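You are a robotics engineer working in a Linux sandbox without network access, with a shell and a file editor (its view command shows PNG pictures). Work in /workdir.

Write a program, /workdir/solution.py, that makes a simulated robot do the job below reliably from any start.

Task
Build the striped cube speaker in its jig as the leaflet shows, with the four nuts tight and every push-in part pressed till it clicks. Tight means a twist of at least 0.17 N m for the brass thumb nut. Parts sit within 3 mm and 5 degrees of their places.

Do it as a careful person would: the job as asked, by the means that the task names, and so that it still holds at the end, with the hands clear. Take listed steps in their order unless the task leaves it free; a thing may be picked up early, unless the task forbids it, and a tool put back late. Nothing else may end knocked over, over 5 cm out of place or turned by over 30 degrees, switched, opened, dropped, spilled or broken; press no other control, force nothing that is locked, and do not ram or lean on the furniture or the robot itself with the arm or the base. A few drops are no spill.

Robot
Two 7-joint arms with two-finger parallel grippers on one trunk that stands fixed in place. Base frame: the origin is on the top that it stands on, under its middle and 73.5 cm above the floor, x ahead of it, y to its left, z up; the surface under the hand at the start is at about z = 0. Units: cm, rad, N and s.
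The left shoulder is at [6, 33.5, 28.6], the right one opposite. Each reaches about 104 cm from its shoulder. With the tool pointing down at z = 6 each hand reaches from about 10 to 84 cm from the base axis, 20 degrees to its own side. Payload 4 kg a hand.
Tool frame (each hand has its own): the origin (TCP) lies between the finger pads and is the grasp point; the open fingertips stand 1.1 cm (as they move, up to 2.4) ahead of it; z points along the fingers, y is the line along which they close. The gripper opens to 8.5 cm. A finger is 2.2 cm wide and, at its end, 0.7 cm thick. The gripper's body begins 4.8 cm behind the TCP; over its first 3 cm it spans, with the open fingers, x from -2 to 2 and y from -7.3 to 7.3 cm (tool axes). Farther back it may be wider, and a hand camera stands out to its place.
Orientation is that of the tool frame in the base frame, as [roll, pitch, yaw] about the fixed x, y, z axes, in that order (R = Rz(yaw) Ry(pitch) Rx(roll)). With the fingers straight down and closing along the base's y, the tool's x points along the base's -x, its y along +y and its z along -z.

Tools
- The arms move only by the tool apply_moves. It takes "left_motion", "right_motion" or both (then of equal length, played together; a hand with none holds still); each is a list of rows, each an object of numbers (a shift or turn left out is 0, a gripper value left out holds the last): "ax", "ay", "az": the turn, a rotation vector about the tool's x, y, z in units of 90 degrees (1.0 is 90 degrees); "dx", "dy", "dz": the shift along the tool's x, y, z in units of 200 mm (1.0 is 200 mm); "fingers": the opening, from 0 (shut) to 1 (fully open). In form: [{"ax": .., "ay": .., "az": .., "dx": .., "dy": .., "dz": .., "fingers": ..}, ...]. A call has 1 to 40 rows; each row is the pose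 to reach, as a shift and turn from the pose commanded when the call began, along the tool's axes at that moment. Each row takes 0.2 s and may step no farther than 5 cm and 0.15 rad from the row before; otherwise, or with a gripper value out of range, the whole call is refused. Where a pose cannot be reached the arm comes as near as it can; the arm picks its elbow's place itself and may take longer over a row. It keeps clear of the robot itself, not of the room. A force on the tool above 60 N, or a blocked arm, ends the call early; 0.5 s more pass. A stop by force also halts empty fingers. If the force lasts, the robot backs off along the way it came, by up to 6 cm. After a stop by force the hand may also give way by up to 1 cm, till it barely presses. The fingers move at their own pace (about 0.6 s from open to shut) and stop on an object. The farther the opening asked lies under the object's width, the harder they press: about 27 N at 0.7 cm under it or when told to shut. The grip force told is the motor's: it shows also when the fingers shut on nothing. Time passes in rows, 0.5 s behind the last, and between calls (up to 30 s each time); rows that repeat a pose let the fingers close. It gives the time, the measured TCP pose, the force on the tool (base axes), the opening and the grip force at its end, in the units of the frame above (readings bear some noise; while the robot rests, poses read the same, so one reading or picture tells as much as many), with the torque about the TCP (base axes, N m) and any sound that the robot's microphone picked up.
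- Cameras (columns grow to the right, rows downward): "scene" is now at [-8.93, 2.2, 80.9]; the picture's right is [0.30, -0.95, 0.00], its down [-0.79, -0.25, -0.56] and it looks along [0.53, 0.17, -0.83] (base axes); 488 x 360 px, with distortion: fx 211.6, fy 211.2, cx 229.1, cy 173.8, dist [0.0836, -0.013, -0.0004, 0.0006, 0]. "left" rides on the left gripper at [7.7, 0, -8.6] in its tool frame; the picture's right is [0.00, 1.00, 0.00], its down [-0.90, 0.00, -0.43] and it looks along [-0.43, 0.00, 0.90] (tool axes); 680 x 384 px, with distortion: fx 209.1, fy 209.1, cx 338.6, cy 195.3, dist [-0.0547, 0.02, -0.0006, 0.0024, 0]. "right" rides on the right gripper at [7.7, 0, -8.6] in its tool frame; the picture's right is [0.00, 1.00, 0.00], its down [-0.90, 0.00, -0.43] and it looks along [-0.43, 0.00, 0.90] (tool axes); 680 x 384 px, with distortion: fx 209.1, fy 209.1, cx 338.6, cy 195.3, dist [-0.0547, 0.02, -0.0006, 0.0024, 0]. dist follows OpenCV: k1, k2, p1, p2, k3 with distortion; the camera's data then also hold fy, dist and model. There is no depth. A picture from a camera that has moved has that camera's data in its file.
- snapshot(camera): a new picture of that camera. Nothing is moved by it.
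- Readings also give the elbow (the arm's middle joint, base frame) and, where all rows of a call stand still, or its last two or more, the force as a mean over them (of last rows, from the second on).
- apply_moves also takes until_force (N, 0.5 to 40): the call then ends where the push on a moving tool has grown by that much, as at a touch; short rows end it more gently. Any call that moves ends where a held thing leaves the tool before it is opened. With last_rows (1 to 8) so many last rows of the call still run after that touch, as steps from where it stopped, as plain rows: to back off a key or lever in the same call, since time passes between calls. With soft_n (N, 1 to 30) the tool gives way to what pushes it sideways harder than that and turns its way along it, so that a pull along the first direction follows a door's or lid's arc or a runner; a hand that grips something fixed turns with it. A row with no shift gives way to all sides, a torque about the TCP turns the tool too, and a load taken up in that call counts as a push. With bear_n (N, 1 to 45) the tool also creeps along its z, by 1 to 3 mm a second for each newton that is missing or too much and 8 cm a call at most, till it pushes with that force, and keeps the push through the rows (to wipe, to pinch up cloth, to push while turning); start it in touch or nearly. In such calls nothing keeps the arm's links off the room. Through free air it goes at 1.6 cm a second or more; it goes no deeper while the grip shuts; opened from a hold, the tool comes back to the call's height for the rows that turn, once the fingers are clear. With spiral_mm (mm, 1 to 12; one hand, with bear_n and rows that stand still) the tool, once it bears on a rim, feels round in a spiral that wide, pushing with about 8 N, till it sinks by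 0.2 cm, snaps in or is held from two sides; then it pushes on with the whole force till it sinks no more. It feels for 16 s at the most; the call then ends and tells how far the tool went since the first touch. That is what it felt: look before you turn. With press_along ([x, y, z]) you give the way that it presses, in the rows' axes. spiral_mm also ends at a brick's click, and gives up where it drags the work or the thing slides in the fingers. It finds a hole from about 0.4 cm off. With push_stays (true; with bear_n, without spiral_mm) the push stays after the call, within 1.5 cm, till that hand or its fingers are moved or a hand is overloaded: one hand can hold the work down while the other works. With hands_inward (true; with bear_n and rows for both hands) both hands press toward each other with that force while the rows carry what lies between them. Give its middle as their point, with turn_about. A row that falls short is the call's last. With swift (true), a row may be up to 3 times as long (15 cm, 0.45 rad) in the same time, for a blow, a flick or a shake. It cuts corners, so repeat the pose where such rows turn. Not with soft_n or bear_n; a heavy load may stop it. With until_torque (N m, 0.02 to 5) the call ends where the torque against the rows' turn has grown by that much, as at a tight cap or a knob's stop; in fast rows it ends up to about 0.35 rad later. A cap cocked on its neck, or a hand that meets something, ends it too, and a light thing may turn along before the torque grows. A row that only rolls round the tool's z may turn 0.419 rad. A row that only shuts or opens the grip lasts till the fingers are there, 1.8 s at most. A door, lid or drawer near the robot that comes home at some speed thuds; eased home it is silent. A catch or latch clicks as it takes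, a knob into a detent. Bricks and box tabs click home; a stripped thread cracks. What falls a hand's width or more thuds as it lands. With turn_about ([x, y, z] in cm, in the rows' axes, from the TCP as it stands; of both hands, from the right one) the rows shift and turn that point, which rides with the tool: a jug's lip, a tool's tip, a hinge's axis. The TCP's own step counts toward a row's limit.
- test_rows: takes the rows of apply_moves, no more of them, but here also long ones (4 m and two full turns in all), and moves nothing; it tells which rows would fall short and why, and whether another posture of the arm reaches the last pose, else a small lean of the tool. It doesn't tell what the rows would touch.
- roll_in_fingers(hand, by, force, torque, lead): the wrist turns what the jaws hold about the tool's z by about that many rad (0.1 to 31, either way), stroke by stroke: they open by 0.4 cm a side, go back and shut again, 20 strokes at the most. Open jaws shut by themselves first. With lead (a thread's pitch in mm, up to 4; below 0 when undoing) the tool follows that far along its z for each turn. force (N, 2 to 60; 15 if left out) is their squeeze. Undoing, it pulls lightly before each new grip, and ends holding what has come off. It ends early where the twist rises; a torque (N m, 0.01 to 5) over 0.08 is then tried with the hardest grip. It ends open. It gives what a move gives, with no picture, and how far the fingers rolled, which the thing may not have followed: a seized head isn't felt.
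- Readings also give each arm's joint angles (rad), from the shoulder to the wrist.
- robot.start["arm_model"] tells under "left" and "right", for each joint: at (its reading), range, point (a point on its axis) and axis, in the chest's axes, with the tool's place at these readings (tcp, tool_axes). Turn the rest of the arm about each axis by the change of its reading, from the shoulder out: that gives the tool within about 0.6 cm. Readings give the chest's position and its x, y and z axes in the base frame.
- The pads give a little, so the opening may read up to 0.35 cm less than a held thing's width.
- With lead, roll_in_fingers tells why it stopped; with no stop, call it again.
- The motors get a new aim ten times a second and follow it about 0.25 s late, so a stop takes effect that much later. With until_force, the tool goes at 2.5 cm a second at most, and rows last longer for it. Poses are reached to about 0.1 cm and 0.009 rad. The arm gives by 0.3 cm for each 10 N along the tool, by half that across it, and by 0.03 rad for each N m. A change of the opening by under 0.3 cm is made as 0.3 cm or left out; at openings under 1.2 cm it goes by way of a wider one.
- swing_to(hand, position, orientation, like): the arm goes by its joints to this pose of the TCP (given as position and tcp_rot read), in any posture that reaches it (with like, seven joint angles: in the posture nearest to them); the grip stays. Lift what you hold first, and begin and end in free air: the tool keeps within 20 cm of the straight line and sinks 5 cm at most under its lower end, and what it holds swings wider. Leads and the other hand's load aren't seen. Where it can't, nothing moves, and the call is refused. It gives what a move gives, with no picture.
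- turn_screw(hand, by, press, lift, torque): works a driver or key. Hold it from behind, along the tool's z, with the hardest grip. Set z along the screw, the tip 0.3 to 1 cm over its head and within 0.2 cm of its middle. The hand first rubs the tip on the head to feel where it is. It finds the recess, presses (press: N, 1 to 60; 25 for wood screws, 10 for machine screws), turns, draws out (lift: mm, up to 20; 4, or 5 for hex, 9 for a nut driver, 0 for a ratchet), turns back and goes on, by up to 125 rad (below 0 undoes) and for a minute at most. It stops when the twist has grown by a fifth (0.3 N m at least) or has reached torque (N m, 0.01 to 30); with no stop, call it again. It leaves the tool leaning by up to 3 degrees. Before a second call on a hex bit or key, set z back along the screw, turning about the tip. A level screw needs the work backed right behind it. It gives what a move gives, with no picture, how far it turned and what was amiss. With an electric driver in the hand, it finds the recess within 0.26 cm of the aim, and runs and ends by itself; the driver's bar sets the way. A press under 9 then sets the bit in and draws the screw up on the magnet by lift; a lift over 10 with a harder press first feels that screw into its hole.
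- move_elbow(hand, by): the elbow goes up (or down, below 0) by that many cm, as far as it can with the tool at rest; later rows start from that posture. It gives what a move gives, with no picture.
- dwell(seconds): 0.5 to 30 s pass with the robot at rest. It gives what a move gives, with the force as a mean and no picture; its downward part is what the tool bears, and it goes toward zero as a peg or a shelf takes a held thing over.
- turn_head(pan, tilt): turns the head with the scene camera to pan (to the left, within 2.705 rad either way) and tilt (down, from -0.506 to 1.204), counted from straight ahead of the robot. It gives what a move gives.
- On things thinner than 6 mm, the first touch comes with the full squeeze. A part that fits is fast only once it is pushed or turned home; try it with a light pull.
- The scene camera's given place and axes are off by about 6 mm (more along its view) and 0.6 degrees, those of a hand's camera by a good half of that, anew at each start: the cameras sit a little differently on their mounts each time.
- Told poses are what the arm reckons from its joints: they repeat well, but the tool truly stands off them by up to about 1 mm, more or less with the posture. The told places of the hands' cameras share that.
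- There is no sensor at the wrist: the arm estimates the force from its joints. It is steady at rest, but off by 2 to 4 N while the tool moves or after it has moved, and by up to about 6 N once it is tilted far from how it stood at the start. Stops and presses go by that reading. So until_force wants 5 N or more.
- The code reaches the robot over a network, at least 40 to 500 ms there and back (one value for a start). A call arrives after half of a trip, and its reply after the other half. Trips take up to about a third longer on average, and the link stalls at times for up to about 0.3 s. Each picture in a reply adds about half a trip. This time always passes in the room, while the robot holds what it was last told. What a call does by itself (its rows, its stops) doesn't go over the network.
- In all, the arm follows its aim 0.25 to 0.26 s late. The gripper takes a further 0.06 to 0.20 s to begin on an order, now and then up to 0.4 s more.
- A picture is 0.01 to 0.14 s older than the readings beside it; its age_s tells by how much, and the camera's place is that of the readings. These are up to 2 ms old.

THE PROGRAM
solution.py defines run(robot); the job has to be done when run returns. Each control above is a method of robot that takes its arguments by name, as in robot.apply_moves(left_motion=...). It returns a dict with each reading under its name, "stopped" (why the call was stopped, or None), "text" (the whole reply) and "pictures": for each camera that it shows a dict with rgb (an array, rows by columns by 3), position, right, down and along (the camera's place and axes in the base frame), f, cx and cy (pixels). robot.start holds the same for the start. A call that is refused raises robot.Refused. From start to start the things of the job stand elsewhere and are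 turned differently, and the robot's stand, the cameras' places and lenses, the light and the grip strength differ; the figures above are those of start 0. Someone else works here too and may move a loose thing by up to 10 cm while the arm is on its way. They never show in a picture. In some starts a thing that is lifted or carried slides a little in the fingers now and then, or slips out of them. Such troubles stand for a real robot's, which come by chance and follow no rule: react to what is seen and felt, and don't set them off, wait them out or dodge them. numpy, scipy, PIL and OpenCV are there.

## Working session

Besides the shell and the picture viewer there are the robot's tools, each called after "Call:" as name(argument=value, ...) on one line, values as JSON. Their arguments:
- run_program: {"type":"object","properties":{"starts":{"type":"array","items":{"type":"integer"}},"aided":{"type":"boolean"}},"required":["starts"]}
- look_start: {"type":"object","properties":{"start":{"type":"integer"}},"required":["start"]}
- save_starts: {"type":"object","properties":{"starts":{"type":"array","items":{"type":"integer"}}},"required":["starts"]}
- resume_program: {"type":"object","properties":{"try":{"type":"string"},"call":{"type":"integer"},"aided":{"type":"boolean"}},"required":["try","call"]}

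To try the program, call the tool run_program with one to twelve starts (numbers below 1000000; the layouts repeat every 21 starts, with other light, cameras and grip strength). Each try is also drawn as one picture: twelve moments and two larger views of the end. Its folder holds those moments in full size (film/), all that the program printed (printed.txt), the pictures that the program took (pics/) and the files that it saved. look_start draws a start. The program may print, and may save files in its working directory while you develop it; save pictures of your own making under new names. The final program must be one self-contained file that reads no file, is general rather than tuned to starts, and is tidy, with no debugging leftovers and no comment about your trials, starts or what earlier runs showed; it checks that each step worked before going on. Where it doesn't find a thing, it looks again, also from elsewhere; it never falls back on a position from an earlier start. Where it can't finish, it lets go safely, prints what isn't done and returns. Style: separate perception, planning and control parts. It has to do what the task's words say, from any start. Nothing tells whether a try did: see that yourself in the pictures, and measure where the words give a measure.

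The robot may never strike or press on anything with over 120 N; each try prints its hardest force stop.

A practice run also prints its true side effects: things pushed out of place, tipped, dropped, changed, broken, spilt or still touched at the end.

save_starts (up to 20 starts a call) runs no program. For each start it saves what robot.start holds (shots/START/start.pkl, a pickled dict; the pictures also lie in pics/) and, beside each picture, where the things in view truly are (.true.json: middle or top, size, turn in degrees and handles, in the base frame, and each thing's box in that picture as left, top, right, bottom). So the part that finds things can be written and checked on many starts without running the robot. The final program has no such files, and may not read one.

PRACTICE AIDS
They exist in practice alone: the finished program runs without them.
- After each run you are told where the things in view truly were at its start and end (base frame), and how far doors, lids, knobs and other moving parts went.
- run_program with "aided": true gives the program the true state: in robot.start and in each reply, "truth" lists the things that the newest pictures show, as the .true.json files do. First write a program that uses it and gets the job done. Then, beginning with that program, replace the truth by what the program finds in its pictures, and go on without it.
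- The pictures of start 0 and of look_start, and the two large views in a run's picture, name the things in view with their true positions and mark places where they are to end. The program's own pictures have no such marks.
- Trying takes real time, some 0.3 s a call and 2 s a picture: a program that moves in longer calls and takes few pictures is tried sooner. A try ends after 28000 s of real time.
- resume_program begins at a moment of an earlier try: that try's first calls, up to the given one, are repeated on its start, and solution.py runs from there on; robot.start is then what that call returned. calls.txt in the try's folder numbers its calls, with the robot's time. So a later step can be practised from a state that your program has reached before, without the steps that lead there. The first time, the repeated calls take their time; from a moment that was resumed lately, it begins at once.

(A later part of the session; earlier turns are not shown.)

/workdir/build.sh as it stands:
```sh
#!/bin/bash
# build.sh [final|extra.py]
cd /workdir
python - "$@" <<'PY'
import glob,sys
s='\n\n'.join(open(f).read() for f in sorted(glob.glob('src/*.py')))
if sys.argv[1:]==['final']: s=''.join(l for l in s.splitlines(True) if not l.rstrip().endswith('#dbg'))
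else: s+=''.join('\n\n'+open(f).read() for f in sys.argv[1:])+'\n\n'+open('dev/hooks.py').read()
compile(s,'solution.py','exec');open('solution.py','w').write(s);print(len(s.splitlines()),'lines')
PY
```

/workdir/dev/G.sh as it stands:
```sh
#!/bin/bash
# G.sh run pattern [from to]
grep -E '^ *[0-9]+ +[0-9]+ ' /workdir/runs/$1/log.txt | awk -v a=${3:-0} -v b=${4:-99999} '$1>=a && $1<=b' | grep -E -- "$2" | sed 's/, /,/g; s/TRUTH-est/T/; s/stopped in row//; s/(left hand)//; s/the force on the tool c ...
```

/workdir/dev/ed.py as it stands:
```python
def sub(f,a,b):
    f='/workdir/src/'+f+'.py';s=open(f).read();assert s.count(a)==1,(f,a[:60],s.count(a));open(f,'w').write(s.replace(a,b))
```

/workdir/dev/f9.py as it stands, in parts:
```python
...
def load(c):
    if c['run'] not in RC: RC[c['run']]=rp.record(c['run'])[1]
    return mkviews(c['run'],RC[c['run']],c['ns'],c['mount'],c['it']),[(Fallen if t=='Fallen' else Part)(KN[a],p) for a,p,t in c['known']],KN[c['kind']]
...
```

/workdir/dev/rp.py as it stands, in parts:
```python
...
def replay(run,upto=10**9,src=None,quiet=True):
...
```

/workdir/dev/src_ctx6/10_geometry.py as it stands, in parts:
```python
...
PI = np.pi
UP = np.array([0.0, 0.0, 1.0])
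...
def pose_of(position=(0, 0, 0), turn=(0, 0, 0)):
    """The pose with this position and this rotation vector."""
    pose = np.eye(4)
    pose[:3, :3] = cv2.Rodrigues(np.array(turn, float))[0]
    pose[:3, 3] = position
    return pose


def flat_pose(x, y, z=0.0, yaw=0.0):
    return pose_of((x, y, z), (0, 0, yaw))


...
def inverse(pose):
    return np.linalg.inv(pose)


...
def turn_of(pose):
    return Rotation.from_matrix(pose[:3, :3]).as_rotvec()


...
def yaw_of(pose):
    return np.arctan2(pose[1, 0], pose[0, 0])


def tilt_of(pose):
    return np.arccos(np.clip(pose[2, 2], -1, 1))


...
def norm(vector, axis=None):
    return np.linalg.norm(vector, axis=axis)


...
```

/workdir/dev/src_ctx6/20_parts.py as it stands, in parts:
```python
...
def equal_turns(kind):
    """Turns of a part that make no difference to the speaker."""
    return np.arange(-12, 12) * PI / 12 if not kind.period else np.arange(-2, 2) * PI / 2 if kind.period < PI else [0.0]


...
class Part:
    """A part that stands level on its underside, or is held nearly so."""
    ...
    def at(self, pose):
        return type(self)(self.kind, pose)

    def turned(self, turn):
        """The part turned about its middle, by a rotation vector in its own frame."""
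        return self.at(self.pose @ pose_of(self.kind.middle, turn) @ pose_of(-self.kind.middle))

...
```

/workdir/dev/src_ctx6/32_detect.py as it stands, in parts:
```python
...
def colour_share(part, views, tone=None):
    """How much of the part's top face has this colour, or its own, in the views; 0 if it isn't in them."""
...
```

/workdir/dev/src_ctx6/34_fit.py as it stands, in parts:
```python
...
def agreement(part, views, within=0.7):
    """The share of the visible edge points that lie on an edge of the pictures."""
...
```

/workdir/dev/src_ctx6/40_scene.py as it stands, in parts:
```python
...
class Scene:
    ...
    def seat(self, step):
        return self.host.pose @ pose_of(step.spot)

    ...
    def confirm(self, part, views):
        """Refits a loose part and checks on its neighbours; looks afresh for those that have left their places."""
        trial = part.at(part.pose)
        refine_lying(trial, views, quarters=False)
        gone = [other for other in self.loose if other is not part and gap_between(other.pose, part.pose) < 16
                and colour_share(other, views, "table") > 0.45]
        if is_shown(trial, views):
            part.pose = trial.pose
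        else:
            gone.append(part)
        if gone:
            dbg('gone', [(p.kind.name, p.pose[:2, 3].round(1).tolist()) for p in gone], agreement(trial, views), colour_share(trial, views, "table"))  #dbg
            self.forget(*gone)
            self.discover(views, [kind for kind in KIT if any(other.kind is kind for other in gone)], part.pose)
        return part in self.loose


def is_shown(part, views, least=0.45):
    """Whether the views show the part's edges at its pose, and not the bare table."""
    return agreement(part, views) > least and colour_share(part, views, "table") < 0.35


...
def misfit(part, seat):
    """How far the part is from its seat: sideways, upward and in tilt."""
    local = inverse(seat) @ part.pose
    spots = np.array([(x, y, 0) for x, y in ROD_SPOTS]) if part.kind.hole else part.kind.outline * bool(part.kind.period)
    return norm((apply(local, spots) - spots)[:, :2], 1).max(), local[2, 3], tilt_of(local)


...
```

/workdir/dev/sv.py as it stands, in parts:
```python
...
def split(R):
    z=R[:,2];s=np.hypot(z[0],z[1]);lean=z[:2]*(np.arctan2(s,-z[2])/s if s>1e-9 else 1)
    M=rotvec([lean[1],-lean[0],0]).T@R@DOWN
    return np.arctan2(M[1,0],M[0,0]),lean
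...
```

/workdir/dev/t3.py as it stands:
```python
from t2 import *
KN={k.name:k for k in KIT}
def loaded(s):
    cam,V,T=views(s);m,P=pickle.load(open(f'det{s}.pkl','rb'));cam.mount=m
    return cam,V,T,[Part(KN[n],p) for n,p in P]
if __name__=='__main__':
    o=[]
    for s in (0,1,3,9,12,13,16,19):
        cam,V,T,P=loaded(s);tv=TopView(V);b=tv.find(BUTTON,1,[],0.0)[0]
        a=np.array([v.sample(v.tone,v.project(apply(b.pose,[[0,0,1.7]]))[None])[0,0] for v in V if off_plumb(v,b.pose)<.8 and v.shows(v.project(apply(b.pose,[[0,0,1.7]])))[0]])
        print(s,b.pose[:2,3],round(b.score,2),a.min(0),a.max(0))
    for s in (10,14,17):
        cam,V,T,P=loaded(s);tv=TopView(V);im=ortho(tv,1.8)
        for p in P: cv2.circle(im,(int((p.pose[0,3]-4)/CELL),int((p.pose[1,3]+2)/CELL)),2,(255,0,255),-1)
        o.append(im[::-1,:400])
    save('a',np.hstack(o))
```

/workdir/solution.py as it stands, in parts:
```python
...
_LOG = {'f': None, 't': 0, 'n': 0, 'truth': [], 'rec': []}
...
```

```bash
cd /workdir && W=190 dev/G.sh 024_start53 '^[^#]*$' 590 800 | grep -v MOVED | head -70
```

```text
 591 1556 hold moved [-0.0,-0.0,0.0] [-0.0,-0.0,-0.0] agree 1.000 1.000 
 591 1556 misfit 0.082 -0.005 0.001
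 593 1558 hold moved [0.0,0.0,0.0] [0.0,-0.0,0.0] agree 1.000 1.000 
 593 1558 misfit 0.096 0.023 0.000
 595 1561 lowered knob 0.537 ['']
 596 1563 bear -0.062 ['snap']
 603 1576 inspect knob [-0.02,-0.02,-0.0] 0.000 agree 0.944 1.000 
 603 1576 staging knob [17.2,31.55,0.0] 0 -> [34.0,27.5,0.0] 0 2.428
 611 1590 take knob off [-0.15,0.04,0.13] agree 1.000 0.387 w 1.960 
 612 1592 SETBACK the fingers didn't close on it 
 626 1622 made out knob [17.27,31.48,0.85] tilt 0 fill 0.829 ev 104.386 agree 0.858 
 626 1622 staging knob [17.27,31.48,0.05] 0 -> [34.0,27.5,0.0] 0 2.430
 633 1637 take knob off [0.0,0.04,-0.01] agree 1.000 0.486 w 1.960 
 634 1638 SETBACK the fingers didn't close on it 
 648 1668 made out knob [17.26,31.47,0.84] tilt 0 fill 0.823 ev 96.377 agree 0.804 
 648 1668 staging knob [17.26,31.47,0.04] 0 -> [34.0,27.5,0.0] 0 2.429
 655 1683 take knob off [-0.06,0.04,0.07] agree 1.000 0.508 w 1.960 
 656 1684 SETBACK the fingers didn't close on it 
 671 1716 made out knob [17.24,31.43,0.85] tilt 0 fill 0.848 ev 101.365 agree 0.858 
 671 1716 staging knob [17.24,31.43,0.05] 0 -> [34.0,27.5,0.0] 0 2.428
 678 1730 take knob off [-0.08,0.06,0.02] agree 1.000 0.462 w 1.960 
 679 1732 SETBACK the fingers didn't close on it 
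 694 1764 made out knob [17.22,31.36,0.84] tilt 0 fill 0.827 ev 101.304 agree 0.846 
 694 1764 staging knob [17.22,31.36,0.04] 0 -> [34.0,27.5,0.0] 0 2.427
 701 1778 take knob off [0.06,0.04,0.08] agree 1.000 0.587 w 1.960 
 702 1780 SETBACK the fingers didn't close on it 
 717 1811 made out knob [17.21,31.31,0.8] tilt 0 fill 0.842 ev 105.855 agree 0.885 
 717 1811 staging knob [17.21,31.31,0.0] 0 -> [34.0,27.5,0.0] 0 2.408
 724 1825 take knob off [-0.11,0.02,0.1] agree 1.000 0.509 w 1.960 
 725 1827 SETBACK the fingers didn't close on it 
 740 1858 made out knob [17.19,31.26,0.84] tilt 0 fill 0.817 ev 100.490 agree 0.869 
 740 1858 staging knob [17.19,31.26,0.04] 0 -> [34.0,27.5,0.0] 0 2.433
 747 1873 take knob off [-0.08,0.05,0.09] agree 1.000 0.417 w 1.990 
 748 1875 SETBACK the fingers didn't close on it 
 763 1907 made out knob [17.19,31.19,0.85] tilt 0 fill 0.820 ev 105.715 agree 0.873 
 763 1907 staging knob [17.19,31.19,0.05] 0 -> [34.0,27.5,0.0] 0 2.433
 770 1921 take knob off [-0.05,0.05,0.04] agree 1.000 0.454 w 1.990 
 771 1923 SETBACK the fingers didn't close on it 
 771 1923 PRINT Stopped at the knob: the fingers didn't close on it.
 771 1923 PRINT Not done: knob,tweeter,grille
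```

```bash
cd /workdir && ls runs/024_start53/pics | sed -n '1,3p;$p'; cat dev/t6.py | head -40; cat dev/rp.py | head -40; for r in runs/024_* runs/017_* runs/016_*; do grep -h ' take ' $r/log.txt | awk '{for(i=1;i<=NF;i++) if($i=="agree") print $4, $(i+1), $(i+2)}'; done | sort -k1,1 -k3,3n | awk '{a[$1]=$3; if(!($1 in m)||$2<m[$1]) m[$1]=$2; if ($3>0.1) b[$1]=b[$1]" "$3} END{for(k in a) print k, "minagree", m[k], "table>0.1:", b[k]}'
```

```text
000_left.json
000_left.png
000_right.json
835_left.png
"""crops round a world point: t6.py run:x,y,z:call,call ... -> dev/v/a.png"""
import sys,cv2,numpy as np,rp
def crop(run,rec,n,p,cm=5.0,size=240):
    r=[x for x in rec if x[0]==n][0][3];c=r['pictures']['left'];im=cv2.imread(r['file'])
    R=np.array([c['right'],c['down'],c['along']]);l=R@(np.array(p)-c['position'])
    K=np.array([[c['f'],0,c['cx']],[0,c['fy'],c['cy']],[0,0,1.]])
    uv=cv2.projectPoints(l[None],np.zeros(3),np.zeros(3),K,np.array(c['dist']))[0].ravel()
    h=cm*c['f']/l[2];k=size/(2*h)
    return cv2.warpAffine(im,np.array([[k,0,size/2-k*uv[0]],[0,k,size/2-k*uv[1]]]),(size,size),flags=cv2.INTER_CUBIC)
if __name__=='__main__':
    o=[];R={}
    for a in sys.argv[1:]:
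        run,p,ns,*cm=a.split(':');rec=R.setdefault(run,rp.record(run)[1])
        o+=[crop(run,rec,int(n),[float(x) for x in p.split(',')],*map(float,cm)) for n in ns.split(',')]
    while len(o)%5: o.append(o[0]*0)
    cv2.imwrite('/workdir/dev/v/a.png',np.vstack([np.hstack(o[i:i+5]) for i in range(0,len(o),5)]))
"""replay(run, upto): runs the try's own solution.py against its recorded replies; returns module globals + builder"""
import pickle,glob,cv2,numpy as np,sys,os,gc
class Stop(BaseException): pass
def record(run):
    rec=pickle.load(open(f'/workdir/runs/{run}/rec.pkl','rb'));n=0;out=[]
    for name,k,r in rec[1:]:
        if not isinstance(r,str): n+=1
        out.append((n,name,k,r))
    F=sorted(glob.glob(f'/workdir/runs/{run}/pics/*_left.png'),key=lambda a:int(os.path.basename(a).split('_')[0]))[1:]
    for f,o in zip(F,[o for o in out if o[1]=='snapshot']): o[3]['file']=f
    return rec[0][2],out
def picture(run,n,r):
    p=dict(r['pictures']['left']);p['rgb']=cv2.imread(r['file'])[...,::-1].copy();return p
class Fake:
    class Refused(Exception): pass
    def __init__(s,run,upto): s.run=run;s.start,s.rec=record(run);s.i=0;s.upto=upto
    def __getattr__(s,name):
        def f(**k):
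            if s.i>=len(s.rec) or s.rec[s.i][0]>s.upto: raise Stop()
            n,nm,kk,r=s.rec[s.i];s.i+=1
            if nm!=name: print('DIVERGED at',n,nm,name);raise Stop()
            if isinstance(r,str): raise s.Refused(r)
            r=dict(r)
            if name=='snapshot': r['pictures']={'left':picture(s.run,n,r)}
            s.G['_LOG']['n']=n
            if r.get('truth'): s.G['_LOG']['truth']=r['truth']
            return r
        return f
def replay(run,upto=10**9,src=None,quiet=True):
    G={'__name__':'sol'};import types;m=types.ModuleType('sol');sys.modules['sol']=m;G=m.__dict__
    exec(compile(open(src or f'/workdir/runs/{run}/solution.py').read(),'sol','exec'),G)
    if quiet: G['print']=lambda *a:None
    else: G['_LOG']['f']=sys.stdout
    fk=Fake(run,upto);fk.G=G;keep=[];B=G['Builder'];init=B.__init__
    def spy(s,*a): keep.append(s);init(s,*a)
    B.__init__=spy
    try: G['_run'](fk)
    except Stop: pass
    except Exception as e: print('EXC',repr(e))
    return m,keep[0]
battery minagree 0.500 table>0.1:  w w w w w w
front minagree 0.774 table>0.1:  w w w w w
driver minagree 0.797 table>0.1:  w w w w w
walnut minagree 0.617 table>0.1:  w w w w w w w w w w w w w w w
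felt minagree 0.081 table>0.1:  w w w w w w w w w 0.835
grille minagree 0.352 table>0.1:  w w w w w
amplifier minagree 0.304 table>0.1:  w w w w w
thumb minagree 0.800 table>0.1:  w w w w w w w w w w w w w w w w w w w w w w w
knob minagree 0.812 table>0.1:  w w w w w w w w w w w w w w w w 0.387 0.417 0.454 0.462 0.486 0.508 0.509 0.587
cone minagree 0.837 table>0.1:  w w w w w
birch minagree 0.667 table>0.1:  w w w w w w w w w w w w w w w w
port minagree 0.667 table>0.1:  w w w w w w
button minagree 0.591 table>0.1:  w w w w w
tweeter minagree 0.517 table>0.1:  w w w w w w w w w
```

```bash
cd /workdir/dev && python t6.py 024_start53:17.2,31.5,1.2:607,611,633,655,770:3 2>&1 | tail -3; W=150 ./G.sh 024_start53 '' 603 613
```

```text
 603 1576 inspect knob [-0.02,-0.02,-0.0] 0.000 agree 0.944 1.000 
 603 1576 staging knob [17.2,31.55,0.0] 0 -> [34.0,27.5,0.0] 0 2.428
 604 1579 # move_ by=30 [57.04,12.99,19.8] w 2.440 F [2.4,-0.5,-1.2] T -0.180 
 605 1584 # apply 21 [20.76,31.38,14.47] w 3.040 F [1.0,1.4,0.0] T 0.000 
 606 1585 # apply 3 [20.7,31.42,9.01] w 3.040 F [0.5,-0.3,-3.1] T -0.010 
 608 1587 # apply 3 [18.92,31.51,5.09] w 3.040 F [-0.2,1.1,-1.6] T -0.060 
 609 1589 # apply 6 until_f=6.0 [17.84,31.47,3.04] w 3.040 F [0.8,0.8,-0.4] T 0.060 
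 610 1590 # apply 1 [17.91,31.49,2.97] w 1.960 F [0.2,0.6,-0.7] T -0.090 
 611 1590 take knob off [-0.15,0.04,0.13] agree 1.000 0.387 w 1.960 
 612 1592 # apply 1 [17.9,31.49,2.97] w 2.950 F [0.1,0.5,-0.5] T -0.090 
 612 1592 SETBACK the fingers didn't close on it 
 613 1593 # apply 4 [18.99,31.45,5.24] w 2.950 F [0.6,0.1,-2.5] T -0.200 
```

View /workdir/dev/v/a.png

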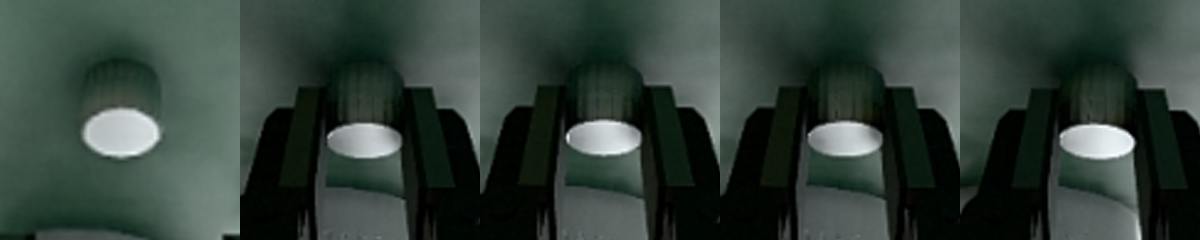

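```bash
cd /workdir && cat > dev/s5.py <<'E'
"""margins of the sight checks in logs: s5.py runprefix..."""
import sys,glob,re,collections
T=collections.defaultdict(list);H=collections.defaultdict(list);I=collections.defaultdict(list)
for p in sys.argv[1:]:
  for f in sorted(glob.glob(f'/workdir/runs/{p}*/log.txt')):
    run=f.split('/')[-2].replace('_start','s');kind=None
    for l in open(f):
        m=re.match(r' *(\d+) +\d+ take (.*?) off .* agree ([\d.]+) ([\d.]+) w',l)
        if m: kind=m[2];T[kind].append((float(m[3]),float(m[4]),run,m[1]))
        m=re.match(r' *(\d+) +\d+ hold .* agree ([\d.]+) ([\d.]+)',l)
        if m: H[kind].append((float(m[3]),run,m[1]))
        m=re.match(r' *(\d+) +\d+ inspect (.*?) \[.*\] ([\d.]+) agree ([\d.]+) ([\d.]+)',l)
        if m: I[m[2]].append((float(m[4]),float(m[5]),run,m[1]))
for k in T:
    a=sorted(T[k]);t=sorted(T[k],key=lambda r:-r[1])
    print(f'{k:13s} n{len(a):3d} take agree',[(r[0],r[2],r[3]) for r in a[:2]],'table',[r[1] for r in t[:3]],'| hold',[r[0] for r in sorted(H[k])[:3]],'| insp',[r[0] for r in sorted(I[k])[:2]],sorted(r[1] for r in I[k])[:2])
E
python dev/s5.py 024 017 021 022
```

```text
amplifier     n 24 take agree [(0.304, '017s23', '35'), (0.391, '017s28', '35')] table [0.048, 0.044, 0.033] | hold [0.304, 0.435, 0.565] | insp [0.409, 0.432] [0.0, 0.0]
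battery       n 25 take agree [(0.488, '021s5', '175'), (0.632, '024s56', '55')] table [0.002, 0.0, 0.0] | hold [0.429, 0.476, 0.5] | insp [0.696, 0.71] [0.0, 0.93]
felt damper   n 34 take agree [(0.081, '024s58', '77'), (0.422, '022s44', '112')] table [0.835, 0.011, 0.007] | hold [0.435, 0.457, 0.458] | insp [0.585, 0.678] [0.869, 1.0]
port tube     n 21 take agree [(0.622, '021s5', '399'), (0.667, '017s27', '103')] table [0.004, 0.001, 0.001] | hold [0.619, 0.636, 0.643] | insp [0.285, 0.303] [0.067, 0.099]
birch ring    n 66 take agree [(0.667, '017s25', '117'), (0.68, '021s7', '699')] table [0.0, 0.0, 0.0] | hold [0.562, 0.566, 0.924] | insp [0.336, 0.37] [0.264, 0.278]
walnut ring   n 62 take agree [(0.617, '017s23', '221'), (0.664, '022s46', '591')] table [0.0, 0.0, 0.0] | hold [0.514, 0.543, 0.584] | insp [0.341, 0.421] [0.079, 0.2]
driver board  n 20 take agree [(0.797, '024s51', '226'), (0.822, '022s48', '123')] table [0.0, 0.0, 0.0] | hold [0.9, 0.91, 0.918] | insp [0.869, 0.885] [0.97, 0.975]
cone driver   n 20 take agree [(0.837, '022s46', '642'), (0.837, '024s57', '250')] table [0.0, 0.0, 0.0] | hold [0.907, 0.918, 0.929] | insp [0.907, 0.923] [0.99, 0.99]
front plate   n 21 take agree [(0.774, '024s51', '261'), (0.791, '022s46', '659')] table [0.0, 0.0, 0.0] | hold [0.696, 0.75, 0.814] | insp [0.831, 0.844] [0.949, 0.951]
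thumb nut     n 84 take agree [(0.826, '017s28', '443'), (0.83, '017s28', '333')] table [0.0, 0.0, 0.0] | hold [0.711, 0.717, 0.723] | insp [0.703, 0.703] [0.501, 0.513]
button        n 20 take agree [(0.667, '017s28', '554'), (0.667, '024s55', '625')] table [0.0, 0.0, 0.0] | hold [0.619, 0.682, 0.682] | insp [0.734, 0.762] [0.965, 0.965]
knob          n 73 take agree [(0.941, '024s56', '620'), (1.0, '017s25', '580')] table [0.587, 0.509, 0.508] | hold [0.765, 0.812, 0.812] | insp [0.741, 0.796] [0.935, 0.997]
tweeter       n 32 take agree [(0.517, '017s38', '727'), (0.556, '022s44', '1545')] table [0.0, 0.0, 0.0] | hold [0.464, 0.483, 0.5] | insp [0.371, 0.514] [0.869, 0.896]
grille        n 23 take agree [(0.352, '024s57', '681'), (0.364, '022s48', '1631')] table [0.063, 0.038, 0.027] | hold [0.284, 0.341, 0.375] | insp [0.615, 0.62] [0.673, 0.694]
```

```bash
cd /workdir/dev && cat p2.py | head -60; cat p3.py | head -50; grep -h "battery" ../runs/021_start*/log.txt ../runs/022_start*/log.txt | grep -E "inspect" | cut -c1-170
```

```text
"""planner under noise + mover: p2.py seed0 n"""
from t3 import *
def gap(a,b): return min(outline_distance(a.kind,apply(inverse(a.pose),b.top)).min(),outline_distance(b.kind,apply(inverse(b.pose),a.top)).min())
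def trial(s,rng,verbose=False):
    m,P=pickle.load(open(f'det{s}.pkl','rb'));P=[Part(KN[n],shifted(p,(*rng.normal(0,.1,2),0))) for n,p in P];S=Scene();S.built=P[:1];S.loose=P[1:];o=[];bad=False
    when=rng.choice([0,0,0,*range(20)]);worst=0
    for i,st in enumerate(LEAFLET):
        for k in range(5):
            c=S.lying(st.kind)
            if not c: break
            p=min(c,key=lambda part: max(0, abs(gap_between(part.pose, pose_of(SHOULDER)) - 48) - 18))
            if i==when and k==0:
                for _ in range(200):
                    a=rng.uniform(0,2*PI);d=rng.uniform(3,10);q=Part(p.kind,shifted(p.pose,(d*np.cos(a),d*np.sin(a),0))@flat_pose(0,0,0,rng.uniform(-.4,.4)));t=q.top
                    if t[:,1].min()>3.5 and t[:,1].max()<38 and q.pose[0,3]<102 and gap_between(q.pose,pose_of(SHOULDER))>13 and all(gap(q,x)>1 for x in S.built+S.loose if x is not p): p.pose=q.pose;o.append(f'[moved {p.kind.name} {q.pose[:2,3].round(0)}]');break
            seat=S.seat(st);t0=time.time();t=plan_transfer(p,seat,S.obstacles(p))
            if t:
                if t.merit<-.2: o.append(f'{p.kind.name[:5]} merit {t.merit:.1f}')
                break
            q,g=plan_clearing(S,p,seat);worst=max(worst,time.time()-t0)
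            if not g or k==3: o.append(p.kind.name+' FAIL');bad=True;break
            if q is not p: o.append(f'clear {q.kind.name[:5]} for {p.kind.name[:5]}')
            q.pose=g.goal
        if not c: continue
        S.forget(p);p.pose=S.seat(st);S.add_built(p)
    if bad or len(o)>1 or worst>8: print(s,*o,f'{worst:.0f}s',flush=True)
    return bad
a,n=map(int,sys.argv[1:3]);print('fails',sum(trial(k%20,np.random.default_rng(k)) for k in range(a,a+n)),'of',n)
"""righting planner on random toppled poses: p3.py seed n"""
from t3 import *
def gap(a,b):
    t=a.top;u=b.top;return norm(t[::2,None,:2]-u[None,::2,:2],-1).min() if gap_between(a.pose,b.pose)<14 else 9
def trial(seed):
    rng=np.random.default_rng(seed);s=seed%20
    m,P=pickle.load(open(f'det{s}.pkl','rb'));P=[Part(KN[n],p) for n,p in P];S=Scene();S.built=P[:1];S.loose=P[1:]
    i=rng.choice([0,1,2,3,9,11,12,15,16,18,19])
    for st in LEAFLET[:i]:
        p=S.lying(st.kind)[0];S.forget(p);p.pose=S.seat(st);S.add_built(p)
    st=LEAFLET[i];p=S.lying(st.kind)[0];S.forget(p);k=p.kind
    up=rng.choice([PI/2,PI/2,PI]) if k is not GRILLE else PI
    for _ in range(300):
        a=rng.uniform();xy=a*p.pose[:2,3]+(1-a)*S.host.pose[:2,3]+rng.normal(0,3,2)
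        q=Fallen(k,on_table(k,flat_pose(*xy,0,rng.uniform(-PI,PI))@pose_of(turn=(0,up,0))))
        if q.top[:,1].min()>2 and q.top[:,1].max()<38.5 and all(gap(q,x)>.35 for x in S.built+S.loose) and gap_between(q.pose,S.host.pose)>8: break
    o=[];ok=False;g0=min(gap(q,x) for x in S.built+S.loose);xy=q.pose[:2,3].round(0)
    for n in range(4):
        t0=time.time();t=plan_righting(q,S.obstacles());dt=time.time()-t0
        if not t: o.append(f'NONE {dt:.0f}s');break
        turns,tilt=way_of_lying(k,t.goal[2,:3]);lean=lambda T:np.degrees(np.arccos(-T[2,2]))
        o.append(f'[{lean(q.pose@t.grasp):.0f}>{lean(t.goal@t.grasp):.0f} t{turns} r{tilt:.2f} d{apply(t.goal,np.vstack(k.solids))[:,2].min():.1f} w{grip_width(k,t.grasp):.1f} {dt:.0f}s]')
        q=Fallen(k,settled(k,t.goal))
        if not turns: ok=True;break
    print(seed,k.name[:8],f'{up:.1f}',xy,f'gap {g0:.1f}',*o,flush=True);return ok
a,n=map(int,sys.argv[1:3]);print('ok',sum(trial(k) for k in range(a,a+n)),'of',n)
 106    212 inspect battery [-0.03, 0.01, 0.01] 0.000 agree 0.841 1.000 TRUTH-est [-0.01, 0.03, -0.01] yaw 179.0 tilt 0
 136    264 inspect battery [-0.01, 0.01, -0.24] 0.000 agree 0.710 0.000 TRUTH-est [-0.15, 7.25, 0.24] yaw -148.0 tilt 29
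  94    230 inspect battery [-0.04, -0.02, -0.14] 0.000 agree 0.870 0.996 TRUTH-est [0.09, -0.05, 0.14] yaw 179.0 tilt 0
 105    246 inspect battery [-0.0, -0.03, 0.08] 0.000 agree 0.696 0.997 TRUTH-est [0.02, 0.19, -0.08] yaw 180.0 tilt 0
 211    458 inspect battery [-0.05, 0.01, 0.01] 0.000 agree 0.754 0.998 TRUTH-est [0.09, 0.07, -0.0] yaw 0.0 tilt 0
```

```bash
cd /workdir/dev && python - <<'E'
from ed import sub
sub('20_parts','''def equal_turns(kind):
    """Turns of a part that make no difference to the speaker."""
    return np.arange(-12, 12) * PI / 12 if not kind.period else np.arange(-2, 2) * PI / 2 if kind.period < PI else [0.0]


''','')
sub('20_parts','''        return self.at(self.pose @ pose_of(self.kind.middle, turn) @ pose_of(-self.kind.middle))
''','''        return self.at(self.pose @ pose_of(self.kind.middle, turn) @ pose_of(-self.kind.middle))

    def spun_towards(self, pose):
        """Of the part's poses that look the same, the one that is turned least from this pose."""
        spins = np.arange(0, 2 * PI, self.kind.period or PI / 12)
        return min((self.turned(spin * UP) for spin in spins), key=lambda part: norm(turn_of(inverse(pose) @ part.pose)))
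''')
sub('40_scene','''    misfits = [misfit(part, seat @ flat_pose(0, 0, 0, turn)) for turn in equal_turns(part.kind)]
    return any(sideways < 0.35 and upward < entry - 0.1 and tilt < 0.15 for sideways, upward, tilt in misfits)
''','''    sideways, upward, tilt = misfit(part.spun_towards(seat), seat)
    return sideways < 0.35 and upward < entry - 0.1 and tilt < 0.15
''')
sub('40_scene','''    """Whether the views show the part's edges at its pose, and not the bare table."""
    return agreement(part, views) > least and colour_share(part, views, "table") < 0.35
''','''    """Whether the views show nearly all of the part's edges at its pose, or some of them and not the bare table."""
    edges = agreement(part, views)
    return edges > 0.85 or edges > least and colour_share(part, views, "table") < 0.35
''')
sub('40_scene','is_shown(gripped, [view], 0.35)','is_shown(gripped, [view], 0.2)')
sub('70_hand','(0.4 if seen.kind.hole else 0.2)','(0.35 if seen.kind.hole else 0.15)')
sub('52_grasp','''            for turn in equal_turns(kind):''','''            for turn in [0.0] if kind.period else np.arange(-12, 12) * PI / 12:''')
sub('52_grasp',''' + 0.01 * swing + 0.3 * abs(turn) * bool(kind.period)''',''' + 0.01 * swing''')
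sub('36_search','''    pose = best.turned((0, PI, 0)).pose if kind.reversible and tilt_of(best.pose) > PI / 2 else best.pose
''','''    upright = best.turned((0, PI, 0)) if kind.reversible and tilt_of(best.pose) > PI / 2 else best
    pose = upright.spun_towards(expected).pose
''')
sub('80_job','''            quarters = round((yaw_of(level) - yaw_of(seat)) / (PI / 2))
            for part in (self.placed, seen):
                part.pose = part.pose @ flat_pose(0, 0, 0, -quarters * PI / 2)
''','')
sub('80_job','''                self.placed = Part(part.kind, flat_pose(*part.pose[:2, 3], seat[2, 3], yaw_of(part.pose)))
''','''                self.placed = Part(part.kind, flat_pose(*part.pose[:2, 3], seat[2, 3], yaw_of(part.spun_towards(seat).pose)))
''')
E
cd .. && ./build.sh && grep -n equal_turns src/* dev/*.py; cd dev; (time python p2.py 0 40 > /tmp/a.txt 2>&1) 2>&1 | grep real & (python p2.py 100 40 > /tmp/b.txt 2>&1); wait; cat /tmp/a.txt /tmp/b.txt | cut -c1-200
```

```text
2233 lines
real	3m11.423s
fails 0 of 40
fails 0 of 40
```

```bash
cd /workdir && sed -i 's/        if is_shown(trial, views):/        dbg("confirm", part.kind.name, agreement(trial, views), colour_share(trial, views, "table"))  #dbg\n&/' src/40_scene.py && ./build.sh && cd dev && cat > s6.py <<'E'
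"""confirm margins by replay: s6.py runs..."""
import sys,rp,collections,io,contextlib,pickle,numpy as np
out=[]
for run in sys.argv[2:]:
    src=open(f'/workdir/runs/{run}/solution.py').read().replace('        if is_shown(trial, views):','        REC.append((part.kind.name, agreement(trial, views), colour_share(trial, views, "table"), _LOG["n"]))\n        if is_shown(trial, views):')+'\nREC=[]\n'
    open(f'/tmp/{run}.py','w').write(src)
    m,b=rp.replay(run,src=f'/tmp/{run}.py');out+=[(*r,run) for r in m.REC]
pickle.dump(out,open(sys.argv[1],'wb'))
E
(python s6.py /tmp/c1.pkl 024_start5{1,2,3,4} & python s6.py /tmp/c2.pkl 024_start5{5,6,7,8}; wait) 2>&1 | tail; python - <<'E'
import pickle,collections
D=collections.defaultdict(list)
for r in pickle.load(open('/tmp/c1.pkl','rb'))+pickle.load(open('/tmp/c2.pkl','rb')): D[r[0]].append(r[1:])
for k,v in D.items(): print(k,len(v),[round(x[0],2) for x in sorted(v)[:4]],[round(x[1],2) for x in sorted(v,key=lambda x:-x[1])[:3]])
E
```

```text
2234 lines
amplifier 8 [np.float64(0.7), np.float64(0.75), np.float64(0.78), np.float64(0.8)] [np.float64(0.03), np.float64(0.03), np.float64(0.02)]
battery 9 [np.float64(0.66), np.float64(0.76), np.float64(0.81), np.float64(0.89)] [np.float64(0.0), np.float64(0.0), np.float64(0.0)]
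felt damper 13 [np.float64(0.69), np.float64(0.73), np.float64(0.83), np.float64(0.89)] [np.float64(0.0), np.float64(0.0), np.float64(0.0)]
port tube 8 [np.float64(0.9), np.float64(0.92), np.float64(0.95), np.float64(0.98)] [np.float64(0.0), np.float64(0.0), np.float64(0.0)]
birch ring 26 [np.float64(0.81), np.float64(0.83), np.float64(0.93), np.float64(0.95)] [np.float64(0.0), np.float64(0.0), np.float64(0.0)]
walnut ring 24 [np.float64(0.87), np.float64(0.94), np.float64(0.94), np.float64(0.95)] [np.float64(0.0), np.float64(0.0), np.float64(0.0)]
driver board 8 [np.float64(0.98), np.float64(0.99), np.float64(0.99), np.float64(0.99)] [np.float64(0.0), np.float64(0.0), np.float64(0.0)]
cone driver 8 [np.float64(0.92), np.float64(0.92), np.float64(0.93), np.float64(0.94)] [np.float64(0.0), np.float64(0.0), np.float64(0.0)]
front plate 9 [np.float64(0.96), np.float64(0.97), np.float64(0.98), np.float64(0.98)] [np.float64(0.0), np.float64(0.0), np.float64(0.0)]
thumb nut 37 [np.float64(0.86), np.float64(0.86), np.float64(0.88), np.float64(0.89)] [np.float64(0.0), np.float64(0.0), np.float64(0.0)]
button 8 [np.float64(0.88), np.float64(0.88), np.float64(0.97), np.float64(0.97)] [np.float64(0.0), np.float64(0.0), np.float64(0.0)]
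knob 38 [np.float64(0.85), np.float64(0.93), np.float64(0.96), np.float64(0.96)] [np.float64(0.27), np.float64(0.27), np.float64(0.21)]
tweeter 15 [np.float64(0.35), np.float64(0.38), np.float64(0.56), np.float64(0.56)] [np.float64(0.0), np.float64(0.0), np.float64(0.0)]
grille 7 [np.float64(0.56), np.float64(0.65), np.float64(0.71), np.float64(0.72)] [np.float64(0.04), np.float64(0.03), np.float64(0.02)]
```

```bash
cd /workdir && for s in 51 52 53 54 55 56 57 58; do W=170 dev/G.sh 024_start$s 'gone|tweeter|SETBACK' | grep -v -e MOVED -e survey -e "close on it" -e inspect | sed "s/^/$s/"; done
```

```text
51 637 1559 staging tweeter [21.01,27.04,0.0] 0 -> [32.0,21.5,0.0] 0 2.665
51 645 1571 take tweeter off [-0.02,-0.01,-0.03] agree 0.750 0.000 w 1.880 T [0.14,-0.03,-0.0] yaw 150.0 tilt 0
51 650 1578 transfer tweeter [32.0,21.52] merit 1.540 drop 0.000 turn -0.269 at [0.0,0.0,3.09]
51 656 1585 take tweeter off [-0.06,0.04,0.04] agree 0.821 0.000 w 1.880 T [-0.02,-0.0,0.0] yaw 150.0 tilt 0
51 662 1594 lowered tweeter 0.020 ['']
52 635 1581 staging tweeter [29.72,33.74,0.0] 0 -> [36.0,33.5,0.0] 0 2.956
52 642 1592 take tweeter off [-0.11,0.06,-0.01] agree 0.857 0.000 w 1.880 T [-0.07,0.08,-0.0] yaw 166.0 tilt 1
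52 647 1599 transfer tweeter [36.02,33.44] merit 1.540 drop 0.000 turn -0.271 at [0.0,0.0,3.09]
52 649 1601 gone [('tweeter',[36.0,33.4])] 0.382 0.000
52 649 1601 SETBACK it isn't where it was 
52 663 1630 made out tweeter [36.04,33.53,0.7] tilt 0 fill 0.694 ev 90.287 agree 0.842 T [-0.04,-0.03,-0.0] yaw 167.0 tilt 0
52 663 1630 transfer tweeter [36.04,33.53] merit 1.539 drop 0.000 turn -0.009 at [0.0,0.0,3.09]
52 667 1641 gone [('tweeter',[36.0,33.5])] 0.353 0.000
52 667 1641 SETBACK it isn't where it was 
52 668 1643 transfer tweeter [36.17,33.47] merit 1.540 drop 0.000 turn -0.271 at [0.0,0.0,3.09]
52 674 1648 take tweeter off [-0.09,0.07,-0.04] agree 0.714 0.000 w 1.880 T [-0.02,0.05,0.0] yaw 166.0 tilt 0
52 681 1659 lowered tweeter 0.120 ['']
53 771 1923 PRINT Not done: knob,tweeter,grille
54 140 273 SETBACK the fingers met something on their way down 
54 660 1555 staging tweeter [21.48,23.08,0.0] 0 -> [30.0,17.0,0.0] 0 2.751
54 668 1568 take tweeter off [0.0,0.04,-0.02] agree 0.815 0.000 w 1.880 T [0.07,0.01,-0.0] yaw 170.0 tilt 0
54 673 1575 transfer tweeter [29.99,17.0] merit 1.540 drop 0.000 turn -0.270 at [0.0,0.0,3.09]
54 679 1583 take tweeter off [0.07,0.06,0.04] agree 0.889 0.000 w 1.880 T [0.0,0.06,0.0] yaw 170.0 tilt 0
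54 683 1590 lowered tweeter 0.115 ['']
55 113 222 SETBACK a move ended 12.4 cm short; 9 : the held thing left the tool
55 449 984 SETBACK a move ended 21.7 cm short; 6 : the held thing left the tool
55 697 1600 transfer tweeter [37.67,36.5] merit 1.540 drop 0.000 turn -0.272 at [0.0,0.0,3.09]
55 704 1610 take tweeter off [-0.13,0.04,-0.02] agree 0.893 0.000 w 1.850 T [-0.09,0.03,-0.0] yaw -175.0 tilt 0
55 713 1621 lowered tweeter 0.077 ['']
56 645 1611 staging tweeter [20.74,26.25,0.0] 0 -> [32.0,21.5,0.0] 0 2.667
56 652 1622 take tweeter off [0.04,0.05,-0.0] agree 0.844 0.000 w 1.860 T [0.06,0.11,-0.0] yaw 173.0 tilt 1
56 657 1630 transfer tweeter [31.98,21.55] merit 1.541 drop 0.000 turn -0.274 at [0.0,0.0,3.09]
56 663 1638 take tweeter off [-0.02,0.05,0.1] agree 0.688 0.000 w 1.860 T [-0.07,0.11,0.0] yaw 173.0 tilt 1
56 667 1647 lowered tweeter 0.108 ['']
57 642 1545 staging tweeter [30.32,35.28,0.0] 0 -> [36.0,33.5,0.0] 0 2.961
57 649 1556 take tweeter off [0.06,0.0,0.0] agree 0.759 0.000 w 1.880 T [0.02,0.06,-0.0] yaw -147.0 tilt 0
57 654 1563 transfer tweeter [35.99,33.51] merit 1.542 drop 0.000 turn -0.270 at [0.0,0.0,3.09]
57 660 1569 take tweeter off [-0.14,0.01,0.06] agree 0.800 0.000 w 1.880 T [-0.03,0.02,0.0] yaw -148.0 tilt 0
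57 667 1580 lowered tweeter 0.082 ['']
58 291 569 SETBACK a move ended 0.1 cm short; 3 : the held thing left the tool
58 685 1729 staging tweeter [18.93,25.12,0.0] 0 -> [32.0,21.5,0.0] 0 2.518
58 692 1742 take tweeter off [0.11,0.03,-0.04] agree 0.793 0.000 w 1.890 T [-0.05,-0.01,-0.0] yaw 158.0 tilt 0
58 697 1750 transfer tweeter [32.03,21.46] merit 1.541 drop 0.000 turn -0.260 at [0.0,0.0,3.09]
58 703 1758 take tweeter off [0.05,0.03,0.05] agree 0.769 0.000 w 1.830 T [-0.02,-0.0,0.0] yaw 158.0 tilt 1
58 709 1768 lowered tweeter 0.108 ['']
```

```bash
cd /workdir/dev && python t6.py 024_start52:36,33.5,0.9:649,667,670,674:2.2 024_start57:36,33.5,0.9:656:2.2 2>&1 | tail -3
```

```text
(no output)
```

View /workdir/dev/v/a.png

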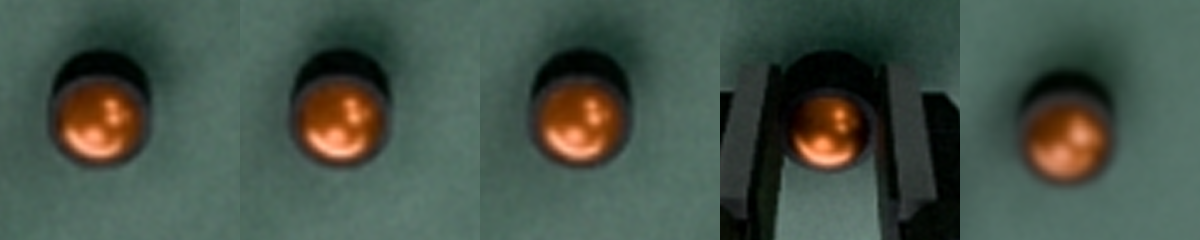

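```bash
cd /workdir/dev && python - <<'E'
from ed import sub
sub('40_scene','        if is_shown(trial, views):','        if is_shown(trial, views, 0.5 if part.kind.hole else 0.25):')
sub('40_scene','def is_shown(part, views, least=0.45):','def is_shown(part, views, least):')
E
cd .. && ./build.sh; for s in 54 55 58; do W=200 dev/G.sh 024_start$s 'SETBACK|made out|staging (thumb|birch)|started|nudged|press' | sed "s/^/$s/"; done; sed -n 1,30p dev/s2.py; sed -n 1,20p dev/s3.py
```

```text
2234 lines
54 84 164 press 15 -0.004 ['','']
54 85 165 press 25 -0.094 ['','','snap']
54 129 255 press 15 -0.094 ['','snap']
54 140 273 SETBACK the fingers met something on their way down 
54 154 300 made out birch ring [80.26,13.36,0.95] tilt 0 fill 0.723 ev 611.659 agree 0.908 T [-0.06,0.04,0.05] yaw 180.0 tilt 0
54 193 374 staging birch ring [90.77,29.16,0.0] 0 -> [82.0,29.0,0.0] 0 2.513
54 319 580 started 0.433 None T [0.02,0.08,0.06] yaw 78.0 tilt 0
54 373 773 started 0.502 None T [-0.01,0.01,-0.01] yaw 114.0 tilt 0
54 428 962 started 0.444 None T [0.0,0.06,0.05] yaw 121.0 tilt 0
54 469 1128 staging thumb nut [27.91,35.98,0.0] 0 -> [36.0,33.5,0.0] 0 2.916
54 494 1166 started 0.468 None T [0.07,-0.01,0.03] yaw 110.0 tilt 0
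54 708 1628 press 15 0.038 ['','']
54 709 1629 press 25 -0.072 ['','','snap']
55 113 222 SETBACK a move ended 12.4 cm short; 9 : the held thing left the tool
55 128 253 made out birch ring [73.65,10.12,1.89] tilt 7 fill 0.714 ev 582.532 agree 0.940 T [-0.05,-0.02,-0.09] yaw -162.0 tilt 7
55 128 253 staging birch ring [73.54,10.12,0.95] 7 -> [78.0,11.81,1.17] 11 0.668
55 154 306 made out birch ring [78.09,11.72,0.95] tilt 0 fill 0.796 ev 709.747 agree 0.888 T [-0.09,-0.02,0.05] yaw -90.0 tilt 0
55 199 394 staging birch ring [98.07,27.33,0.0] 0 -> [82.0,27.5,0.0] 0 2.137
55 282 524 nudged (0,0,0) 0.034
55 322 581 nudged (0,0,0) -0.030
55 342 613 started 0.508 None T [0.03,0.01,-0.01] yaw 83.0 tilt 0
55 400 806 started 0.492 None T [0.02,0.03,0.01] yaw 72.0 tilt 0
55 449 984 SETBACK a move ended 21.7 cm short; 6 : the held thing left the tool
55 465 1013 made out thumb nut [48.88,30.2,0.7] tilt 0 fill 0.925 ev 134.696 agree 0.789 T [-0.08,-0.0,-0.0] yaw 148.0 tilt 0
55 479 1039 started 0.468 None T [-0.04,0.04,0.03] yaw 60.0 tilt 0
55 537 1231 started 0.516 None T [0.05,0.08,-0.02] yaw 96.0 tilt 0
55 738 1658 press 15 0.051 ['','']
55 739 1660 press 25 -0.049 ['','','snap']
58 78 178 SETBACK the fingers didn't close on it 
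58 92 210 made out felt damper [20.82,33.58,2.0] tilt 0 fill 0.739 ev 184.489 agree 0.858 T [-0.02,-0.08,0.0] yaw -164.0 tilt 0
58 183 374 staging birch ring [96.5,29.04,0.01] 0 -> [82.0,29.0,0.0] 0 2.259
58 291 569 SETBACK a move ended 0.1 cm short; 3 : the held thing left the tool
58 307 601 made out front plate [19.21,10.22,0.6] tilt 0 fill 0.745 ev 635.364 agree 0.949 T [-0.01,-0.02,0.0] yaw 176.0 tilt 0
58 340 673 started 0.510 None T [-0.04,0.03,-0.01] yaw 70.0 tilt 0
58 406 897 started 0.525 None T [-0.02,-0.08,-0.02] yaw 112.0 tilt 0
58 465 1113 started 0.508 None T [-0.07,0.04,-0.01] yaw 115.0 tilt 0
58 523 1316 started 0.528 None T [-0.04,-0.03,-0.03] yaw 76.0 tilt 0
import re,sys,glob,os
for d in sorted(sum([glob.glob(f'/workdir/runs/{a}*') for a in sys.argv[1:]],[])):
    o=[];yaw=None;n0=0
    for l in open(d+'/log.txt'):
        m=re.search(r'^ *(\d+) .*(started|stroke) (\S+) (\S+)(?:.*est \[.*, (\S+)\] yaw (\S+))?',l)
        if not m: continue
        n=int(m[1]);y=float(m[6]) if m[6] else None
        if m[2]=='started': o.append(f'\n  h{m[3]}')
        elif n-n0>2 and o[-1][0]!='\n': o.append('\n  again');yaw=None
        if m[2]=='stroke':
            dy=(yaw-y+30)%360-30 if None not in(y,yaw) else -99
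            o.append(('.' if dy>140 or dy==-99 else f'({dy:.0f})') if m[3]=='2.700' else f"t{'!' if m[4]=='True' else ''}"+(f'{dy:.0f}' if dy!=-99 else ''))
        yaw=y;n0=n
    print(os.path.basename(d),' '.join(o).replace('. .','..').replace('. .','..').replace('\n  again','|'))
import rp,glob,sys,os,numpy as np
for d in sorted(sum([glob.glob(f'/workdir/runs/{a}*') for a in sys.argv[1:]],[])):
    s,rec=rp.record(os.path.basename(d));R=[(n,r) for n,nm,k,r in rec if isinstance(r,dict) and 'left_elbow' in r and n>5]
    q=np.array([r['left_joint angles'] for n,r in R]);e=np.array([r['left_elbow'] for n,r in R])
    print(os.path.basename(d),'q3',abs(q[:,2]).max(),'at',R[abs(q[:,2]).argmax()][0],'q5',abs(q[:,4]).max(),'q6',q[:,5].min(),'q7',abs(q[:,6]).max(),'elbow z',e[:,2].min(),'at',R[e[:,2].argmin()][0],'y',e[:,1].min(),e[:,1].max(),'swings',sum(nm=='swing_to' for n,nm,k,r in rec),'lifts',sum(nm=='move_elbow' for n,nm,k,r in rec))
```

```bash
cd /workdir/dev && python s2.py 024 | cut -c1-110; python s3.py 024; cat s1.py | head -30
```

```text
024_start51 
  h0.437 ............. t69 (75) t!2 (2) t!0 
  h0.396 ..... | ........ t68 (86) t!0 (1) t!0 
  h0.455 . | ........ | .. | . (122) t!0 (0) t!0 
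  h0.441 ............. t!0 (129) t!-3 | t! (0) t!0 | t! (0) t!0 | t! (11) t!-5 | t! (0) t!0
024_start52 
  h0.531 ............. t!11 (50) t!7 
  h0.516 ............. t67 . t!-1 (0) | t! 
  h0.458 ......... | .. | . (2) t!-5 (5) t!-5 
  h0.511 ............. t!41 . t!-2 | t (2) t!-5 (4) t!0 | t! (1) t!0 | t! (3) t!0 | t! (0) t!0
024_start53 
  h0.467 ............. t!3 (130) t!-3 
  h0.449 ............. t65 . t58 (-1) | t! (0) t!-1 
  h0.450 ... | ..... | ... (128) (0) t!-7 (7) t!-4 
  h0.484 ............. t!-2 . t!-1 | t! (11) t!0 | t! (0) t!0 | t! (1) t!0 | t! (0) t!0
024_start54 
  h0.433 ............. t!4 (93) t!1 
  h0.502 ............. t!0 . t!31 
  h0.444 ............ (78) t!0 (0) t!-6 
  h0.468 ............. t66 (124) t!-12 (12) t!-15 | t! (14) t!0 | t! (0) t!0 | t! (6) t!0 | t! (1) t!-1
024_start55 
  h0.508 .......... | .. | . | t! (96) | t! 
  h0.492 ............. t!32 . t!1 
  h0.468 .. | ........... t!0 (3) t!0 
  h0.516 ............. t!0 (81) t!0 | t! (1) t!0 | t! (19) t!0 | t! (0) t!0 | t! (1) t!0
024_start56 
  h0.525 ............. t!56 (138) t!-16 
  h0.527 ..... | .... | .... t!18 . t!10 
  h0.537 .. | . | . | . | ..... | .. | . | t! (3) | t! 
  h0.512 ............. t!32 (135) t!0 | t! (0) t!0 | t! (0) t!0 | t! (1) t!0 | t! (0) t!0
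024_start57 
  h0.510 ............ | . t!13 (111) t!0 
  h0.485 ............. t69 (67) t!1 (1) t!1 
  h0.464 ........... (139) (107) | t! (66) t!-1 
  h0.534 ............ (128) t!-6 (9) t!-3 | t! (0) t!0 | t! (1) t!0 | t! (1) t!0 | t! (3) t!0
024_start58 
  h0.510 ............. t68 . t!6 (14) | t! 
  h0.525 ............. t68 (87) t!0 (1) t!0 
  h0.508 ............. t!0 (13) | t! 
  h0.528 ............. t!-1 (80) t!-1 | t! (1) t!0 | t! (1) t!0 | t! (1) t!1 | t! (1) t!-1
024_start51 q3 0.796 at 397 q5 0.586 q6 -0.12 q7 2.423 elbow z 37.41 at 196 y 10.01 37.3 swings 2 lifts 3
024_start52 q3 0.791 at 662 q5 0.614 q6 0.147 q7 2.546 elbow z 38.19 at 158 y 11.59 41.49 swings 2 lifts 5
024_start53 q3 0.934 at 625 q5 0.501 q6 0.161 q7 2.438 elbow z 37.49 at 190 y 13.5 41.69 swings 2 lifts 14
024_start54 q3 0.721 at 488 q5 0.562 q6 -0.127 q7 2.539 elbow z 34.78 at 229 y 5.7 38.89 swings 2 lifts 3
024_start55 q3 0.688 at 175 q5 0.593 q6 -0.145 q7 2.529 elbow z 37.39 at 239 y 11.01 38.8 swings 2 lifts 4
024_start56 q3 0.689 at 478 q5 0.538 q6 -0.131 q7 2.536 elbow z 38.3 at 208 y 11.39 43.01 swings 2 lifts 3
024_start57 q3 0.689 at 404 q5 0.62 q6 -0.147 q7 2.477 elbow z 35.29 at 200 y 11.2 37.6 swings 2 lifts 3
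024_start58 q3 0.707 at 459 q5 0.651 q6 -0.127 q7 2.531 elbow z 36.19 at 189 y 11.39 44.41 swings 2 lifts 5
"""slides: truth of the held part in the tool frame over time; slips: state after"""
import rp,glob,sys,numpy as np,os
from scipy.spatial.transform import Rotation as R
np.set_printoptions(precision=2,suppress=True)
for d in sorted(sum([glob.glob(f'/workdir/runs/{a}*') for a in sys.argv[1:]],[])):
    run=os.path.basename(d)
    if not os.path.exists(d+'/rec.pkl'): continue
    s,rec=rp.record(run);ref=None;lifts=0;out=[]
    for i,(n,name,k,r) in enumerate(rec):
        if isinstance(r,str) or 'left_position' not in r or not r.get('truth'): continue
        p=np.array(r['left_position']);M=R.from_euler('xyz',r['left_tcp_rot']).as_matrix()
        if 'left the tool' in (r['stopped'] or '') and ref is not None:
            later=[x[3] for x in rec[i+1:i+8] if isinstance(x[3],dict) and x[3].get('truth')][-1]
            t=min((t for t in later['truth'] if t['name']==ref[0]),key=lambda t:np.linalg.norm(np.array(t['centre'])-p),default=None)
            out.append(f"SLIP {n} {ref[0]} rise {p[2]-ref[3][2]:.1f} away {np.linalg.norm(p[:2]-ref[3][:2]):.1f} dt {r['time']-ref[4]:.1f} -> {t and (np.array(t['centre'])-ref[5],t['tilt'])}");ref=None;continue
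        if r['left_grasp_force']<3 or r['left_opening']<.5: ref=None;continue
        if ref is None:
            if p[2]>7.5: continue
            t=min(r['truth'],key=lambda t:np.linalg.norm(np.array(t['centre'])-p-M[:,2]*2)-(4.5 if any(a in t['name'] for a in('ring','board','plate')) else 0))
            loc=M.T@(np.array(t['centre'])-p)
            if np.linalg.norm(loc)<(7 if any(a in t['name'] for a in('ring','board','plate')) else 3.2): ref=[t['name'],loc,t['tilt'],p,r['time'],np.array(t['centre'])];lifts+=1
        elif not any(a in k for a in('bear_n','until_force','until_torque')):
            c=[t for t in r['truth'] if t['name']==ref[0]]
            if not c: continue
            t=min(c,key=lambda t:np.linalg.norm(M.T@(np.array(t['centre'])-p)-ref[1]));loc=M.T@(np.array(t['centre'])-p)
            if .25<np.linalg.norm(loc-ref[1])<3: out.append(f"slide {n} {ref[0]} {loc-ref[1]} tilt {t['tilt']} rise {p[2]-ref[3][2]:.1f} dt {r['time']-ref[4]:.1f}");ref[1]=loc
    print(run,lifts,*out,sep='\n   ' if out else ' ')
```

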